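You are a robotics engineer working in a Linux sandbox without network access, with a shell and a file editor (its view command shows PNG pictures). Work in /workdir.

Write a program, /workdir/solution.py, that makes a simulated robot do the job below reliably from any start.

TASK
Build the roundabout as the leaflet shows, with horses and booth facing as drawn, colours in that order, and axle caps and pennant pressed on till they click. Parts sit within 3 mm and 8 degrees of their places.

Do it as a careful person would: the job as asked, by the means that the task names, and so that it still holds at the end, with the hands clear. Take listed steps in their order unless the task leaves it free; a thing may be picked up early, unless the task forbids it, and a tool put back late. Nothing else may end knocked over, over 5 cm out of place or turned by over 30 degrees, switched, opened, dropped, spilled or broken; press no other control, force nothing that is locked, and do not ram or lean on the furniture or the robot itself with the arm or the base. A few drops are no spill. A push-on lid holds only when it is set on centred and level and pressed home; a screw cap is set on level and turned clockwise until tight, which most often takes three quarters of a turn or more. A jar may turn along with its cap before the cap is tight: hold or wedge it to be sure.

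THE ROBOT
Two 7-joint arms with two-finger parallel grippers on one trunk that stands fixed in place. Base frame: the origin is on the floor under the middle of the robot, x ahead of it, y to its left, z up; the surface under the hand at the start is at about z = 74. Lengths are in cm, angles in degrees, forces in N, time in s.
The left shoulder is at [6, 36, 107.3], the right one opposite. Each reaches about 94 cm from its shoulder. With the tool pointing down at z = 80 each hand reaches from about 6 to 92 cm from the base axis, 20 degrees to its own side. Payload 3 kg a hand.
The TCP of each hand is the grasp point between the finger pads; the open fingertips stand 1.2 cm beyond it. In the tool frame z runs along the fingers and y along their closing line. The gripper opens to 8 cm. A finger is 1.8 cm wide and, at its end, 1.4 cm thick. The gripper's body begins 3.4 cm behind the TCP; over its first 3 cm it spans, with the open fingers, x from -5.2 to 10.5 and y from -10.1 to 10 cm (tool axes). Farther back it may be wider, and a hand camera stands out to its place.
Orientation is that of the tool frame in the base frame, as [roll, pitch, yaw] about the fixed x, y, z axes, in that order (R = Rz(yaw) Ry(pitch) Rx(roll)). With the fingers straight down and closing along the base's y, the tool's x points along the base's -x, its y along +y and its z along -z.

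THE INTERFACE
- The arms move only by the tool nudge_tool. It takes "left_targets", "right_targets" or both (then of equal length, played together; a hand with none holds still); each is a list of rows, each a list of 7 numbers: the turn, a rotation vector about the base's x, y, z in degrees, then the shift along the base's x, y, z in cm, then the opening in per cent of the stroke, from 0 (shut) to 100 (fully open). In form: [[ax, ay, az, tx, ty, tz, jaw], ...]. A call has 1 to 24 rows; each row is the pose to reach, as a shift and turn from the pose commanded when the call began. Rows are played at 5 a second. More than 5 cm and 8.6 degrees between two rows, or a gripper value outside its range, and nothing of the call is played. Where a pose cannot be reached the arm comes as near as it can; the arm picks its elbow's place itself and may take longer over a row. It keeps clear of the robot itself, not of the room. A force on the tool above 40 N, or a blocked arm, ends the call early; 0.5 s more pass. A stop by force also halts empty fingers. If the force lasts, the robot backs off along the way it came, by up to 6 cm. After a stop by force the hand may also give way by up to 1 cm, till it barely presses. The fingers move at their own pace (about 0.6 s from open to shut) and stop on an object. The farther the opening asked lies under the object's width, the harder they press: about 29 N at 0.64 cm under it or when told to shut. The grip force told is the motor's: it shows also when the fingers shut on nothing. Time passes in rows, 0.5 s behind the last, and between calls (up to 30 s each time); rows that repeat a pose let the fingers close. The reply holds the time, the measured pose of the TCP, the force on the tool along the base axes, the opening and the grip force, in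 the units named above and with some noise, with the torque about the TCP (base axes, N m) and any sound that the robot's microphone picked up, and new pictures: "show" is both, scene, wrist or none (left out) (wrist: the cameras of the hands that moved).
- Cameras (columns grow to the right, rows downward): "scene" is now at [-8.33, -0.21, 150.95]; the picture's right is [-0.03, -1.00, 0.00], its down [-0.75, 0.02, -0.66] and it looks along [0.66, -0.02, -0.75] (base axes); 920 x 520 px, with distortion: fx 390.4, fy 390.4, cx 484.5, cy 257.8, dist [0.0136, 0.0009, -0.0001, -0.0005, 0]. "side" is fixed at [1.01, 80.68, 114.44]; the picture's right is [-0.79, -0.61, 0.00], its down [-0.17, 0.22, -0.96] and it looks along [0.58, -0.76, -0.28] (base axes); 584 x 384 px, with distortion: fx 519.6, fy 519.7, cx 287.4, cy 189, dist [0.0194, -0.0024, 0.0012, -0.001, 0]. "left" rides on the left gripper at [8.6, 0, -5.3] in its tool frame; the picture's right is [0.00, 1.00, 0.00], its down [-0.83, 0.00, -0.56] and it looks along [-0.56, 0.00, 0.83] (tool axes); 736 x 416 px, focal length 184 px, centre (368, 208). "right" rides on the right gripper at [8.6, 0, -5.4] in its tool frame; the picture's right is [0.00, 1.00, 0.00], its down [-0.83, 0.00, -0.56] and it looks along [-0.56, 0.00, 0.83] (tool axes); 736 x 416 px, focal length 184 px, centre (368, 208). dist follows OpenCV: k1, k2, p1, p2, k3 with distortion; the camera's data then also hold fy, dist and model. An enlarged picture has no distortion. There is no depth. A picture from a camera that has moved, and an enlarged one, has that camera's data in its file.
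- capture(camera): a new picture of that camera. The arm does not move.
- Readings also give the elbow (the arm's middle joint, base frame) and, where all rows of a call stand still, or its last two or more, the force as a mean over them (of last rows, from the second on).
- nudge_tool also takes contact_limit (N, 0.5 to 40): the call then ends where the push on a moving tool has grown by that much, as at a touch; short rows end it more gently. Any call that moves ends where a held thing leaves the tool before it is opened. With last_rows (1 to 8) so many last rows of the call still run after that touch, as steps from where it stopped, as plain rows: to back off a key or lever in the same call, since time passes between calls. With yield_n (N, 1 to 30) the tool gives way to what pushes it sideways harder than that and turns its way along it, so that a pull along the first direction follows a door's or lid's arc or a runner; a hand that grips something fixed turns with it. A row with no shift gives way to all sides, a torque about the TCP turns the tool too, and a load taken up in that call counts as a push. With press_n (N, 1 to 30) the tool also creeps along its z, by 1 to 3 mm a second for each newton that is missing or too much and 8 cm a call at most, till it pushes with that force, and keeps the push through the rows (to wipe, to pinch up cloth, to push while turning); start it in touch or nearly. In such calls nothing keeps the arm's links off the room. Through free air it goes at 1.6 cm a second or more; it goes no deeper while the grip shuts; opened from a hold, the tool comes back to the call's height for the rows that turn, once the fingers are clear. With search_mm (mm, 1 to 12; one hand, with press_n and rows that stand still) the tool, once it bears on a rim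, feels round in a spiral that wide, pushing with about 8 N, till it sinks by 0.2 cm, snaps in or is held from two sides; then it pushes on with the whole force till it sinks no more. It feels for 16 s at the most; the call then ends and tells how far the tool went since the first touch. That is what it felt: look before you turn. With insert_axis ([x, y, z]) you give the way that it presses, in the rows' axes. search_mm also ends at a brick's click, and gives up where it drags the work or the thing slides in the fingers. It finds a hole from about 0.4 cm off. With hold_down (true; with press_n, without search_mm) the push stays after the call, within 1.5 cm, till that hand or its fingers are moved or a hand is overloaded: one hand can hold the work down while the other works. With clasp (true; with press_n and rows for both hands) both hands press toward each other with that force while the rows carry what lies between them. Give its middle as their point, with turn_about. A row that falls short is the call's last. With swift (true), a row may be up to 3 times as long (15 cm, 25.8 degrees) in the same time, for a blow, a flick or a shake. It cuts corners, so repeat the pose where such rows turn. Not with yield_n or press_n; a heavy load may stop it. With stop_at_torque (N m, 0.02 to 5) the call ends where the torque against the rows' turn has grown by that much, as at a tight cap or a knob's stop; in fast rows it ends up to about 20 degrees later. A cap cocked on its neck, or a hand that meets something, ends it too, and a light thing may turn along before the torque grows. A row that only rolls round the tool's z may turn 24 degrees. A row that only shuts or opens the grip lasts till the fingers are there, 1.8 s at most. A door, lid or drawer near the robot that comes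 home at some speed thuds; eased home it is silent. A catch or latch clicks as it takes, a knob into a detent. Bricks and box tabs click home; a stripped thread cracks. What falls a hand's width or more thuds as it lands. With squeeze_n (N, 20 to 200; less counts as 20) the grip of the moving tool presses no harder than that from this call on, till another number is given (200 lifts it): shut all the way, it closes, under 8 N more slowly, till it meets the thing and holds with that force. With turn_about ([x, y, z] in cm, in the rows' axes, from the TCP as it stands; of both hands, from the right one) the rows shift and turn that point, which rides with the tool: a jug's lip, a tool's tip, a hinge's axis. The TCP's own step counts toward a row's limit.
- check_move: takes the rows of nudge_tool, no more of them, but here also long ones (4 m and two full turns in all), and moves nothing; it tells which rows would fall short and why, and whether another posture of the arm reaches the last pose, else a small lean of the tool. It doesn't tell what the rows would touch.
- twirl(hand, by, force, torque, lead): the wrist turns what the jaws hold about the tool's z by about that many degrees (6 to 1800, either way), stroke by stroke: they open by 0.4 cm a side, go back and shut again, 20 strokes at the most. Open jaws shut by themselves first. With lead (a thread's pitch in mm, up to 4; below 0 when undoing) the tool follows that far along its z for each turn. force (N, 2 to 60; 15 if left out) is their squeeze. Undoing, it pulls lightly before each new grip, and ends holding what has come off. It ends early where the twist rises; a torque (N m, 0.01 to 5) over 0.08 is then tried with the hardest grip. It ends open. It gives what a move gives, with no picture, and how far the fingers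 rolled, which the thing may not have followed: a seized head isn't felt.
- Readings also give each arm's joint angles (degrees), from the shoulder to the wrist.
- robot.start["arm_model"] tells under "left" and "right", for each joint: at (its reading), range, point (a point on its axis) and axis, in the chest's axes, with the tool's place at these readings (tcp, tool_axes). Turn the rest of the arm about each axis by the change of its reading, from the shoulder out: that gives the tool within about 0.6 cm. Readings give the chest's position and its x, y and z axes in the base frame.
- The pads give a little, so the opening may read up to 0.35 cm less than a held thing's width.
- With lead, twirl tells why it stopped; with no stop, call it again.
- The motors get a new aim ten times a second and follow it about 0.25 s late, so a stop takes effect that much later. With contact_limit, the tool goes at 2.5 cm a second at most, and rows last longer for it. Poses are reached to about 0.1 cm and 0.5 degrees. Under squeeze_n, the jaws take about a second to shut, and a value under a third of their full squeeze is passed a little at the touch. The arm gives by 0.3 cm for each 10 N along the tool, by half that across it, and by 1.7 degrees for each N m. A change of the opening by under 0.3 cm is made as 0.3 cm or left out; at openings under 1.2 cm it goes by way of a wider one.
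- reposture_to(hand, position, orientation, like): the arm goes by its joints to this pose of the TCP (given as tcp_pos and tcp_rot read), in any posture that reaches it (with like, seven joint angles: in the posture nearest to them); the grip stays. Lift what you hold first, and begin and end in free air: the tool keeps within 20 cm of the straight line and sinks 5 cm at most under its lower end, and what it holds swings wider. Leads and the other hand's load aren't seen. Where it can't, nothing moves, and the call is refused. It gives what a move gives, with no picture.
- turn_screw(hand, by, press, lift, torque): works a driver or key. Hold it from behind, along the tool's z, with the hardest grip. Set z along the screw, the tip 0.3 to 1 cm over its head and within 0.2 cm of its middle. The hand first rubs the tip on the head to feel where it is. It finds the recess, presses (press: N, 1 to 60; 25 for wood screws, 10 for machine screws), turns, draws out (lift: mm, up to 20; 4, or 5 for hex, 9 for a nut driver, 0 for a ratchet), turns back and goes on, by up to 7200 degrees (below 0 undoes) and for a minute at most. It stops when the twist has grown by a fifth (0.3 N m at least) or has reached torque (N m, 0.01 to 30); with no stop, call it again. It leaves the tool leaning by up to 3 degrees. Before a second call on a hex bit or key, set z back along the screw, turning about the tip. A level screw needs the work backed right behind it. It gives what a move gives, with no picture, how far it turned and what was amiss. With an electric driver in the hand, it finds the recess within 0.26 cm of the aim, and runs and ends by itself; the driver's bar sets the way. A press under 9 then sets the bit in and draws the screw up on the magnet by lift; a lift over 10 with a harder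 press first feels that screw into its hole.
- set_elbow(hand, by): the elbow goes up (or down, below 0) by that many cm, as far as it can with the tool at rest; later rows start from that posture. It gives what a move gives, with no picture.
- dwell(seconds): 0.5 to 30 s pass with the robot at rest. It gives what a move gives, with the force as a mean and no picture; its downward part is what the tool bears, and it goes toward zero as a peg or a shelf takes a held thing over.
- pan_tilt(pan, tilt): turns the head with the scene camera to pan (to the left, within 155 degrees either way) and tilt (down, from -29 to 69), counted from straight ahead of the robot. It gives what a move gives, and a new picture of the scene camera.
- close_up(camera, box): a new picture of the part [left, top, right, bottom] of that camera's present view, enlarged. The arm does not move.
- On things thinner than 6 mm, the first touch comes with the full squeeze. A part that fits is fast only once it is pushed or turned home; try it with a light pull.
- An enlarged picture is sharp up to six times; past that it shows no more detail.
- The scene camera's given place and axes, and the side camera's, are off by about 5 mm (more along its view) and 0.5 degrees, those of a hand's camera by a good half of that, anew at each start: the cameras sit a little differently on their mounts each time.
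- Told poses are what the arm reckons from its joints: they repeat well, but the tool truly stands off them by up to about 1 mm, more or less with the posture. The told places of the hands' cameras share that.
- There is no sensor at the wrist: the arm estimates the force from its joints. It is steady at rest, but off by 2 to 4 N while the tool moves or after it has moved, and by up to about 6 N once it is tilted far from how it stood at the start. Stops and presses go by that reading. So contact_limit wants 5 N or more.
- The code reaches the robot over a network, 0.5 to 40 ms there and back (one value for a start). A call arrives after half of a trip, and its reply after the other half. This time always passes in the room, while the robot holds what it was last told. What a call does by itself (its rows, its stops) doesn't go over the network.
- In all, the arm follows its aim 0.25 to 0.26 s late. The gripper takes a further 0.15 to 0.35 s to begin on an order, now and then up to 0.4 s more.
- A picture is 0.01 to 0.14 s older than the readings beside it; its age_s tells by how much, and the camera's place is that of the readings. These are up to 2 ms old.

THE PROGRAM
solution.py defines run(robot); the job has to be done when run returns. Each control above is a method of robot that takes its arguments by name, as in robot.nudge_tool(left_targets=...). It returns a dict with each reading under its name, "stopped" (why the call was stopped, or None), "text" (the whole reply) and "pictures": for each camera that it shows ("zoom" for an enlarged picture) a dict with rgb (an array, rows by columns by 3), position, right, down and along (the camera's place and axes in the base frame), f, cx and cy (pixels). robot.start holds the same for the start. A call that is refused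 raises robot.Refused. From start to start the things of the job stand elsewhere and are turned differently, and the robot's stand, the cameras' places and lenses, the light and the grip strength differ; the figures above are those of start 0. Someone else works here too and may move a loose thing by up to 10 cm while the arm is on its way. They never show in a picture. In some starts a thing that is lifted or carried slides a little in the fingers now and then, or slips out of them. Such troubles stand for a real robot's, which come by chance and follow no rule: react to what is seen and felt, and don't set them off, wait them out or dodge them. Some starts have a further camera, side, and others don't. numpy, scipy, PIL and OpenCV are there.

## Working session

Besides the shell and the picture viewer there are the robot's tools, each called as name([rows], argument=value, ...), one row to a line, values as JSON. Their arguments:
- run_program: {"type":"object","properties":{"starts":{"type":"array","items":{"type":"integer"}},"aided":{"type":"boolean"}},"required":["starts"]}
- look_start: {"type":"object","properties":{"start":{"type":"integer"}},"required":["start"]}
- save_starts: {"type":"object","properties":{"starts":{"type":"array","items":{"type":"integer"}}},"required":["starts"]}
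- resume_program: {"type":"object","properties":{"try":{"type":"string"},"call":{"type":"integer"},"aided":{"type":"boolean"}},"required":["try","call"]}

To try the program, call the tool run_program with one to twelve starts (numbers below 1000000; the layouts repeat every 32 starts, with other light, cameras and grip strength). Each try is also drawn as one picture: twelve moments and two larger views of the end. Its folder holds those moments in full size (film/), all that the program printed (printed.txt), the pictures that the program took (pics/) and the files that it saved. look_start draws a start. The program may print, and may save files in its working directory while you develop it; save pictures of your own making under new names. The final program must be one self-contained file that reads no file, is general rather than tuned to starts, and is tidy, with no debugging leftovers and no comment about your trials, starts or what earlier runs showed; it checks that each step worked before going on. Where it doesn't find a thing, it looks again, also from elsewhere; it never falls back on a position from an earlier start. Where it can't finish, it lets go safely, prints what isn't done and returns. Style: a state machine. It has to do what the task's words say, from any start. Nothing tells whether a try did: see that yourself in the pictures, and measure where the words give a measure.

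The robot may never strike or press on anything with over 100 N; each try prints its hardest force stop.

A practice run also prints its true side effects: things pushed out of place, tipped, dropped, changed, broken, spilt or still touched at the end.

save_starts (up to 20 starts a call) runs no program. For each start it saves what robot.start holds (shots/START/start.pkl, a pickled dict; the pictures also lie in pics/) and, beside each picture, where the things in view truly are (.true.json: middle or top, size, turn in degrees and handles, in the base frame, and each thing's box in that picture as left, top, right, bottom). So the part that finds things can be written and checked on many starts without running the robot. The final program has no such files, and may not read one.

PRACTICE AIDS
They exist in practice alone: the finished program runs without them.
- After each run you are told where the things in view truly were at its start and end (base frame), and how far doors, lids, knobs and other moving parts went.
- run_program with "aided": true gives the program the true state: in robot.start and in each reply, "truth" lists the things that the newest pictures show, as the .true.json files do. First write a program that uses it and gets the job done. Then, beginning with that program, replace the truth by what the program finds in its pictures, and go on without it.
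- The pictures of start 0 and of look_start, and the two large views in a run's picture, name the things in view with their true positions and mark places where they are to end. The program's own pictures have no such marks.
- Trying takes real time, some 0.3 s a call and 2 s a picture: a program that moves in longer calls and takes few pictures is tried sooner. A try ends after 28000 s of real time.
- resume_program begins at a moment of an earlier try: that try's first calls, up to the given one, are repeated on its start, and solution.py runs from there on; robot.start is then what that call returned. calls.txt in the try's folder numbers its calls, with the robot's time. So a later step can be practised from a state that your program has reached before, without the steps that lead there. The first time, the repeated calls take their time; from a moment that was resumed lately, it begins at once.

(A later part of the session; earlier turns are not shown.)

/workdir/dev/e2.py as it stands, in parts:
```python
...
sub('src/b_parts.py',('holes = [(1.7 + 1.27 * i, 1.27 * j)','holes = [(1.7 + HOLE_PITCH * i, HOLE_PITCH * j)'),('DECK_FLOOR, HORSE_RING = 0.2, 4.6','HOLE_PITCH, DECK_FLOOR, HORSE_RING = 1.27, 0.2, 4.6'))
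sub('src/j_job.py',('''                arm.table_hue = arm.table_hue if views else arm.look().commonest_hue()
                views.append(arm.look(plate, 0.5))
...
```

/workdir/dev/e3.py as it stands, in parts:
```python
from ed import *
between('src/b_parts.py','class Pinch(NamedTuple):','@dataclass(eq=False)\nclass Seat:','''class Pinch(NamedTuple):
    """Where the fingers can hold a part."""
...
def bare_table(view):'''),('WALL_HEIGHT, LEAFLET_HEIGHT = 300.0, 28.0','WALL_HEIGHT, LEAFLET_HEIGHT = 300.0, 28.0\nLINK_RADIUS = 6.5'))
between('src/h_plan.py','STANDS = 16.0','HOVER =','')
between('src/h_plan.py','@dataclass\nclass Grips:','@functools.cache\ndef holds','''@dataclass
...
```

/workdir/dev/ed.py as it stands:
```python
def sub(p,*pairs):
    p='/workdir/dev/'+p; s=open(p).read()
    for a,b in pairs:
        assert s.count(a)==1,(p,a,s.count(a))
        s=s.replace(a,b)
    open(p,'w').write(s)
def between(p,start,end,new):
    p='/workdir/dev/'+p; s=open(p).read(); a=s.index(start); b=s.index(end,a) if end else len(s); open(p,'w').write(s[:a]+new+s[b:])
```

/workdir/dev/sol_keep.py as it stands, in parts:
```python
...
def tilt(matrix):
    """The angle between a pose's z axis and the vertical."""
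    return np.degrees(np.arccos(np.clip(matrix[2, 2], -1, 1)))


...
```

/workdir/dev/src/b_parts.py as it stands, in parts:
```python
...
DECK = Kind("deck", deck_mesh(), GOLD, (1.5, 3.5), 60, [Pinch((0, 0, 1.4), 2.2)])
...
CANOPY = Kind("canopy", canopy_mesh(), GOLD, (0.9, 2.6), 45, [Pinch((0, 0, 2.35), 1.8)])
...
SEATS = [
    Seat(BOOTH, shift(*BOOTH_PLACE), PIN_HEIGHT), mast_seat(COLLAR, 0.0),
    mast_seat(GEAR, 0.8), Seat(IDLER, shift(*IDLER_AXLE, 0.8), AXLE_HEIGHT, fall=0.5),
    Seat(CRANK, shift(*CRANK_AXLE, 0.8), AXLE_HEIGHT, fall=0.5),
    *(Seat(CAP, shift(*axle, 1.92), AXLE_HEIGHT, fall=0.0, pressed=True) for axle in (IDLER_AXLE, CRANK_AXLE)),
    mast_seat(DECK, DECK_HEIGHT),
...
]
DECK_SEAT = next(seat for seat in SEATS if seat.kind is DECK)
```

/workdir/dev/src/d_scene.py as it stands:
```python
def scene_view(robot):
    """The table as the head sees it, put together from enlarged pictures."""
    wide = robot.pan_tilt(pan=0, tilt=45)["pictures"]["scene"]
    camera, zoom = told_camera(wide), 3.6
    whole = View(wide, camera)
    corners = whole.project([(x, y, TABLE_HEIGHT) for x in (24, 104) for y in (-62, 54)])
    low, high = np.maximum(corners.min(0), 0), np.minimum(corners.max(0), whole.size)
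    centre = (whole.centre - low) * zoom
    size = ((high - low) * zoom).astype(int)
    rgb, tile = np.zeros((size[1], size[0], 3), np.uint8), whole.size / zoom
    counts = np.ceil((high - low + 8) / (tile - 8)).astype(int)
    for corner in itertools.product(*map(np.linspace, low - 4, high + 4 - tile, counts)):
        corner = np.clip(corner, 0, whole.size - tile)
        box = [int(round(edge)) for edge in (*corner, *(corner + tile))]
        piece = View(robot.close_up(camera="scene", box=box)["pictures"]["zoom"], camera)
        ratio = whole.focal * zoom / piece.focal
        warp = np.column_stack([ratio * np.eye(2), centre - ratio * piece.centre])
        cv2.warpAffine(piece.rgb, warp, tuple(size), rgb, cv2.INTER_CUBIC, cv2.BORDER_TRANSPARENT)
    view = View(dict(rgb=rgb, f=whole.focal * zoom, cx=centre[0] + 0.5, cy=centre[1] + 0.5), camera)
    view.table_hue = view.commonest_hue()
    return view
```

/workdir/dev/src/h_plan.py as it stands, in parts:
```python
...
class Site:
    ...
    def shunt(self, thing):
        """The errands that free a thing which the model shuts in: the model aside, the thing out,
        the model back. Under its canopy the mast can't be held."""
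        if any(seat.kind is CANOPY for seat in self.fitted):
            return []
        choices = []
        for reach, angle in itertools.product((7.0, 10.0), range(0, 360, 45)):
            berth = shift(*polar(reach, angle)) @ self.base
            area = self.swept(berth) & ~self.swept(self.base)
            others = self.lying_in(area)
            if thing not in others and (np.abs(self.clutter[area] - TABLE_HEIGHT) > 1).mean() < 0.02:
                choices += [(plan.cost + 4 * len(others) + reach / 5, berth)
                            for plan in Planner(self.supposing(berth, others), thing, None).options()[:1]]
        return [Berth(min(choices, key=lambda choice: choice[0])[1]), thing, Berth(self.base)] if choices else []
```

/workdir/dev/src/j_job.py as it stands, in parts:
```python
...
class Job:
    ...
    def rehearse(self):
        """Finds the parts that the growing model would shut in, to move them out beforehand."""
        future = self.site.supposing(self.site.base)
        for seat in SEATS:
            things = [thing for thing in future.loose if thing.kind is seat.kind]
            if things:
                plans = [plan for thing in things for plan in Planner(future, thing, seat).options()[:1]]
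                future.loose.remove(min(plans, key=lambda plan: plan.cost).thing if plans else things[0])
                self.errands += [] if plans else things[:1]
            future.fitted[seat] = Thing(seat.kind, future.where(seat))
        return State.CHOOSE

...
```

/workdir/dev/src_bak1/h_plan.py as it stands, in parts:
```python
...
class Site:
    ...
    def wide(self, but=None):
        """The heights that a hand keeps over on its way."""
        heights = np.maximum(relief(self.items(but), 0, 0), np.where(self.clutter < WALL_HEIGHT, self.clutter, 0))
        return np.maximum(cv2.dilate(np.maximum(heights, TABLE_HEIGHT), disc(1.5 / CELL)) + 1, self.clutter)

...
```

View /workdir/dev/s1.png

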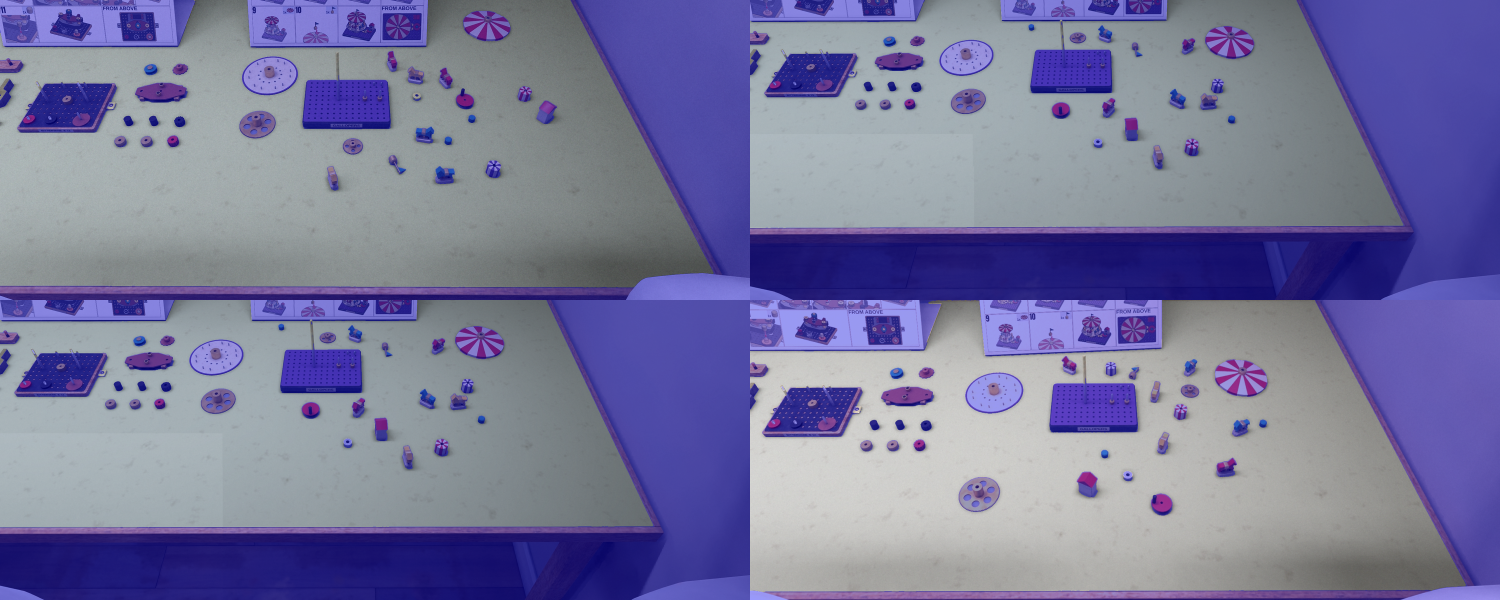

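```bash
cd /workdir/dev; cat > e1.py <<'E'
from ed import *
sub('src/d_scene.py',('''        cv2.warpAffine(piece.rgb, warp,''','''        gain = wide["rgb"][box[1]:box[3], box[0]:box[2]].mean() / piece.rgb.mean()
        cv2.warpAffine(cv2.convertScaleAbs(piece.rgb, alpha=gain), warp,'''),
('''warp, tuple(size), rgb, cv2.INTER_CUBIC, cv2.BORDER_TRANSPARENT)''','''warp, tuple(size), rgb,
                       cv2.INTER_CUBIC, cv2.BORDER_TRANSPARENT)'''))
sub('src/b_parts.py',('''DECK_SEAT = next(seat for seat in SEATS if seat.kind is DECK)''','''DECK_SEAT, CANOPY_SEAT = (seat for seat in SEATS if seat.kind in (DECK, CANOPY))'''))
sub('src/h_plan.py',('''        the model back. Under its canopy the mast can't be held."""
        if any(seat.kind is CANOPY for seat in self.fitted):
            return []
''','''        the model back. A canopy, under which the mast can't be held, has to come off first."""
        if CANOPY_SEAT in self.fitted:
            self.loose.append(self.fitted.pop(CANOPY_SEAT))
            return [self.loose[-1], thing]
'''))
sub('src/j_job.py',('''        """Finds the parts that the growing model would shut in, to move them out beforehand."""''','''        """Finds the parts that lie or that the growing model would shut in, to move them beforehand."""'''),
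('''self.errands += [] if plans else things[:1]''','''self.errands += [] if plans and tilt(things[0].pose) < 20 else things[:1]'''))
E
python e1.py; python brief.py '028_start26' '028_start11' '028_start12' | grep -v -E "TRUTH|shift_model|SHIFT|REFUSED" | cut -c1-165 | head -120
```

```text
== 028_start26
  [37] rehearse->CHOOSE ['axle cap', 'red horse'] (14.3s)
  [37] choose->APPROACH axle cap right table c8.2 w1.3 pick [81.02 3.5 75.63] y180 l-29 place [ 47. -13.96 75.67] y90 l-29 (0.8s)
  [61] choose->CHOOSE (9.4s)
   call 70: stop 7 (right hand): the force on the tool changed by as muc {} [([69.57, 5.65, 87.98], [1.0, 0.9, -20.3])]
  [113] choose->APPROACH red horse left table c11.4 w3.35 pick [84.42 6.72 77.03] y-169 l-38 place [43. 16.82 77.07] y-90 l-38 (0.5s)
   call 146: stop 15 (left hand): the force on the tool changed by as muc {} [([69.77, 8.14, 88.24], [-0.1, -0.1, -21.3])]
[271] >> idler gear left seat c1.8 w1.3 pick [54.61 0.9 75.77] y-3 l-20 place [69.85 2.72 78.57] y-120 l-20 (0.6s)
   call 281: stop 3 (left hand): the held thing left the tool; the comman {} [([54.55, 0.82, 77.82], [0.1, 0.6, -1.1])]
  [281] recover->SEARCH (0.0s)
   #27 detect 1/1 [('idler gear', 0.86, [54.6, 0.8], 0)]
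[391] >> deck left seat c0.7 w2.2 pick [77.62 31.32 75.81] y-109 l-46 place [70.01 8.45 81. ] y60 l-46 (0.7s)
   #50 refit deck 0.86 moved [-0.13 -0.22 -0.41 -3.01 1.75 3.53] at [69.76 8.01 89.16] yaw -146.7 tilt 3.3
  [410] carry->CARRY (5.9s)
   #53 seat [-0. 0. 0. -0. -0. -0.] 0.46
   #55 seat [ 0.01 0.01 0. -0. 0. -0. ] 0.39
[424] >> red horse left seat c0.6 w1.05 pick [42.88 17. 76.83] y-179 l-38 place [74.5 8.32 82.23] y90 l-38 (1.7s)
   call 438: stopped (left hand): the held thing left the tool; the commanded pose {'heard': 'thud', 'stopped (left hand)': 'the held thing left the tool; the comman
  [438] recover->SEARCH (0.0s)
   #59 detect 1/1 [('red horse', 0.84, [42.6, 15.2], 86)]
[471] >> red horse right seat c5.3 w3.35 pick [79.37 -6.6 77.05] y-88 l-29 place [65.15 8.24 82.45] y180 l-29 (0.3s)
[556] >> teal horse right seat c1.0 w1.05 pick [ 78.04 -34.3 76.8 ] y128 l-46 place [72.05 12.27 82.26] y150 l-46 (0.7s)
   call 569: stop 4 (right hand): the held thing left the tool; the comma {} [([78.03, -34.46, 94.6], [2.7, 0.5, -0.1])]
  [569] recover->SEARCH (0.0s)
   #86 detect 1/1 [('teal horse', 0.86, [72.3, -32.7], 94)]
[578] >> teal horse right seat c1.0 w1.05 pick [48.65 7.17 76.8 ] y19 l-46 place [72.05 12.27 82.26] y150 l-46 (1.4s)
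  [606] choose->APPROACH teal horse right table c24.8 w2.92 pick [ 72.62 -33.42 75.58] y79 l0 place [ 48.28 -14.67 75.67] y79 l0 (1.0s)
  [628] choose->APPROACH teal horse right table c16.6 w3.35 pick [ 47. -13.83 75.71] y168 l-46 place [ 49.08 -14. 77.1 ] y-180 l37 (0.8s)
[726] >> canopy right seat c1.1 w1.8 pick [ 72.59 -23.6 77.16] y52 l-10 place [69.92 8.2 88.77] y120 l-10 (0.7s)
   #119 refit canopy 0.93 moved [-0.01 0.05 -0.23 0.98 0.34 -2.88] at [69.89 8.26 89.26] yaw 86.8 tilt 0.8
  [742] carry->CARRY (5.5s)
  [757] choose->APPROACH pennant right table c12.5 w1.4 pick [ 85.24 -25.03 75.55] y112 l-20 place [48.91 -1.02 75.6 ] y-68 l-20 (1.1s)
  [779] choose->APPROACH pennant right table c13.0 w1.4 pick [ 47.59 -12.86 75.61] y-97 l-46 place [48.31 -0.85 75.6 ] y110 l31 (0.7s)
   #131 relocate pennant 0.89 moved [ -0.28 0.16 -0. 0. 0. -12.53] at [47.73 -0.03 74. ] yaw 167.8 tilt 0.0
[801] >> pennant left seat c1.1 w1.4 pick [47.73 -0.03 75.35] y-162 l0 place [69.89 8.21 89.6 ] y-60 l0 (0.4s)
  [827] choose->INSPECT (0.0s)
  elbow-wall 13.300000000000004 cpu 200.616161784
  snaps 3
== 028_start11
   #1 detect 18/18 [('pennant', 0.75, [76.0, -7.5], 90)]
[37] >> pay booth right seat c0.0 w2.8 pick [44.53 2.27 76.31] y152 l-10 place [69.06 -5.27 78.31] y0 l-10 (0.4s)
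  [46] approach->CHOOSE (1.5s)
[71] >> thrust collar left seat c6.2 w1.8 pick [47.5 -4.95 75.62] y75 l-46 place [64.43 2.96 78.97] y-165 l-46 (0.4s)
   call 93: stop 17 (left hand): the force on the tool changed by as muc {} [([64.41, 2.95, 83.18], [2.0, 1.0, -2.8])]
[125] >> idler gear right seat c1.8 w1.3 pick [ 70.2 -19.73 75.73] y-21 l-10 place [64.61 -2.54 78.53] y-60 l-10 (0.5s)
   #20 relocate idler gear 0.13 moved [-0.54 -0.52 0. 0. 0. -1.46] at [ 69.66 -20.24 74. ] yaw 37.8 tilt 0.0
  [132] approach->SEARCH (0.5s)
   #21 detect 1/1 [('idler gear', 0.8, [64.2, -23.4], 0)]
[242] >> deck left seat c0.4 w2.2 pick [69.97 23.33 75.84] y74 l-38 place [64.84 3.13 81.03] y30 l-38 (0.9s)
   #45 seat [ 0. -0.04 0. -0. 0. 0.04] 0.59
[298] >> red horse left seat c6.9 w3.35 pick [76.66 7.04 77.06] y-33 l-10 place [60.1 3.1 82.51] y180 l-10 (0.2s)
   call 309: stop 3 (left hand): the held thing left the tool; the comman {} [([76.78, 6.89, 79.21], [1.5, 0.9, 1.5])]
  [309] recover->SEARCH (0.0s)
   #56 detect 1/1 [('red horse', 0.76, [74.6, 4.4], 86)]
  [318] choose->APPROACH red horse left table c9.8 w1.05 pick [75.05 4.37 76.44] y0 l-10 place [47.79 13.64 76.48] y-120 l-10 (1.9s)
   #57 relocate red horse 0.86 moved [ 3.34 1.76 -1.51 39.41 -79.28 41.59] at [76.04 6.12 74. ] yaw 52.8 tilt 0.0 UNFACED
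  [327] approach->CHOOSE (3.0s)
[459] >> purple drum right seat c5.5 w2.4 pick [76.42 -2.51 76.12] y151 l-10 place [64.65 3. 85.39] y15 l-10 (0.4s)
   call 483: stop 3 (right hand): the force on the tool changed by as muc {} [([64.64, 3.06, 85.67], [0.9, -0.2, 0.0])]
  [537] choose->APPROACH pennant right table c12.2 w1.4 pick [74.64 -7.31 75.51] y151 l10 place [ 46.61 -13.77 75.55] y151 l10 (0.9s)
  [560] choose->APPROACH pennant right table c12.7 w1.4 pick [ 46.89 -14.06 75.67] y-29 l-46 place [ 48.3 -14.84 75.6 ] y110 l31 (0.6s)
   call 575: stop 4 (right hand): the held thing left the tool; the comma {} [([48.28, -14.84, 79.52], [1.5, -1.1, 2.1])]
  [575] recover->RELEASE (0.0s)
   #112 relocate pennant 0.42 moved [ 0.51 -1.36 0. 0. 0. 0.28] at [ 48.57 -15.56 74. ] yaw -179.5 tilt 0.0
  [580] choose->SEARCH (0.0s)
   #113 detect 1/1 [('pennant', 0.81, [49.1, -17.2], 90)]
  [590] choose->APPROACH pennant right table c12.9 w1.4 pick [ 48.8 -16.05 75.59] y-53 l-46 place [48.14 -0.89 75.6 ] y99 l31 (0.7s)
[613] >> pennant left seat c1.1 w1.4 pick [48.21 -0.14 75.35] y27 l0 place [64.75 2.98 89.6 ] y-105 l0 (0.4s)
  [640] choose->INSPECT (0.0s)
  elbow-wall 19.4 cpu 122.572831919
  snaps 3
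== 028_start12
   #1 detect 18/18 [('red horse', 0.6, [78.7, 8.9], 0)]
[35] >> pay booth right seat c0.0 w2.8 pick [ 61.14 -26.33 76.31] y117 l-10 place [69.07 -0.27 78.31] y0 l-10 (0.4s)
  [44] approach->CHOOSE (1.6s)
[123] >> idler gear right seat c1.8 w1.3 pick [56.95 -9.72 75.77] y-179 l-20 place [64.73 2.54 78.57] y-60 l-20 (0.7s)
   call 136: stop 3 (right hand): the held thing left the tool; the comma {'heard': 'thud'} [([56.97, -9.78, 89.83], [1.4, 1.9, -1.1])]
  [136] recover->SEARCH (0.0s)
   #22 detect 1/1 [('idler gear', 0.81, [56.4, -9.8], 180)]
  [144] choose->APPROACH idler gear right table c37.2 w3.64 pick [56.61 -9.92 75.66] y-40 l-46 place [38.21 -8.12 76.23] y150 l31 (1.4s)
   #23 relocate idler gear 0.89 moved [ 0.69 -0.17 -1.1 109.05 -142.86 0.47] at [57.12 -9.93 74. ] yaw 54.7 tilt 0.0 UNFACED
  [153] approach->CHOOSE (1.6s)
[251] >> deck left seat c0.4 w2.2 pick [71.76 32.66 75.83] y91 l-38 place [64.85 8.15 81.03] y30 l-38 (0.8s)
   #45 relocate deck 0.26 moved [-1.04 0.87 0. 0. 0. -1.41] at [70.73 33.36 74. ] yaw 30.0 tilt 0.0
  [258] approach->SEARCH (0.8s)
   #46 detect 1/1 [('deck', 0.92, [65.3, 34.1], 0)]
  [314] choose->APPROACH red horse left table c6.7 w1.05 pick [78.81 8.93 77.07] y177 l-10 place [47.87 17.93 77.11] y30 l-10 (1.7s)
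   call 326: stop 4 (left hand): the held thing left the tool; the comman {'heard': 'thud'} [([78.79, 9.11, 94.68], [0.3, -1.2, -0.3])]
  [326] recover->SEARCH (0.0s)
   #60 detect 1/1 [('red horse', 0.57, [88.2, 60.9], 157)]
   #61 relocate red horse 0.51 moved [ 0.46 1.42 0. 1.67 -0.35 -21.67] at [88.12 61.89 77.18] yaw 18.4 tilt 156.2
  [338] choose->SEARCH (8.4s)
   #62 detect 0/1 []
  [344] choose->SEARCH (0.0s)
   #63 detect 0/1 []
  [351] choose->SEARCH (0.0s)
  [351] search->SEARCH (1.5s)
   #64 detect 0/1 []
  [355] choose->SEARCH (0.0s)
  [355] search->SEARCH (1.5s)
   #65 detect 1/1 [('red horse', 0.56, [86.6, -10.6], 0)]
   #66 relocate red horse 0.38 moved [ 0.96 -0.02 0. 0. 0. 3.34] at [ 87.56 -10.59 74. ] yaw 179.8 tilt 0.0 UNFACED
  [367] choose->SEARCH (8.4s)
   #67 detect 0/1 []
  [373] choose->SEARCH (0.0s)
   #68 detect 1/1 [('red horse', 0.87, [77.1, 9.3], 87)]
  [377] choose->APPROACH red horse left table c8.1 w1.05 pick [76.68 9.33 76.2 ] y172 l0 place [48.18 17.58 76.26] y-68 l0 (2.0s)
   call 391: stop 4 (left hand): the held thing left the tool; the comman {} [([76.65, 9.34, 91.47], [-0.3, -0.9, -0.4])]
  [391] recover->SEARCH (0.0s)
   #71 detect 1/1 [('red horse', 0.86, [77.2, 13.3], 94)]
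  [395] choose->APPROACH red horse left table c24.8 w2.92 pick [77.87 13.44 75.57] y-131 l0 place [48.51 17.48 75.67] y169 l0 (1.6s)
  [417] choose->APPROACH red horse left table c16.6 w3.35 pick [48.21 19. 75.67] y78 l-46 place [48. 19.08 77.1 ] y-90 l37 (1.4s)
  [423] approach->APPROACH red horse left table c23.4 w3.35 pick [48.1 18.8 75.46] y-101 l0 place [48.12 18.65 75.55] y-101 l0 (2.0s)
  [442] choose->APPROACH red horse left table c16.7 w3.35 pick [48.18 19.07 75.72] y79 l-46 place [48. 19.08 77.11] y-90 l37 (1.4s)
[618] >> red drum left seat c0.2 w2.4 pick [41.93 8.45 75.9 ] y31 l-29 place [64.81 8.09 85.3 ] y15 l-29 (1.4s)
   #123 refit red drum 0.85 moved [ 0.07 0.01 -0.89 -0.72 1.44 3.93] at [64.76 8.09 88.65] yaw 33.6 tilt 1.8
  [635] carry->CARRY (2.3s)
  [677] choose->APPROACH pennant right table c12.8 w1.4 pick [48.74 -3.01 75.6 ] y-172 l-46 place [48.32 -0.84 75.6 ] y111 l31 (0.7s)
   #136 relocate pennant 0.83 moved [ -0.12 0.03 -0. 0. 0. -12.49] at [47.93 -0.15 74. ] yaw 168.1 tilt 0.0
[700] >> pennant left seat c1.1 w1.4 pick [47.93 -0.15 75.35] y-162 l0 place [64.71 8.06 89.6 ] y-60 l0 (0.4s)
```

```bash
cd /workdir/dev && ./build.sh x_dev.py && wc -l ../solution.py src/* && cat build.sh && ls /workdir/runs | tail -10
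```

```text
  2310 ../solution.py
   225 src/a_geometry.py
   224 src/b_parts.py
   267 src/c_fit.py
    25 src/d_scene.py
   270 src/e_find.py
   182 src/f_arm.py
    95 src/g_relief.py
   359 src/h_plan.py
   589 src/j_job.py
  4546 total
#!/bin/bash
# usage: build.sh [extra files...]
cd /workdir/dev; cat src/[a-x]_*.py "$@" > ../solution.py
026_start27
026_start3
026_start8
027_start26
028_start10
028_start11
028_start12
028_start14
028_start23
028_start26
```

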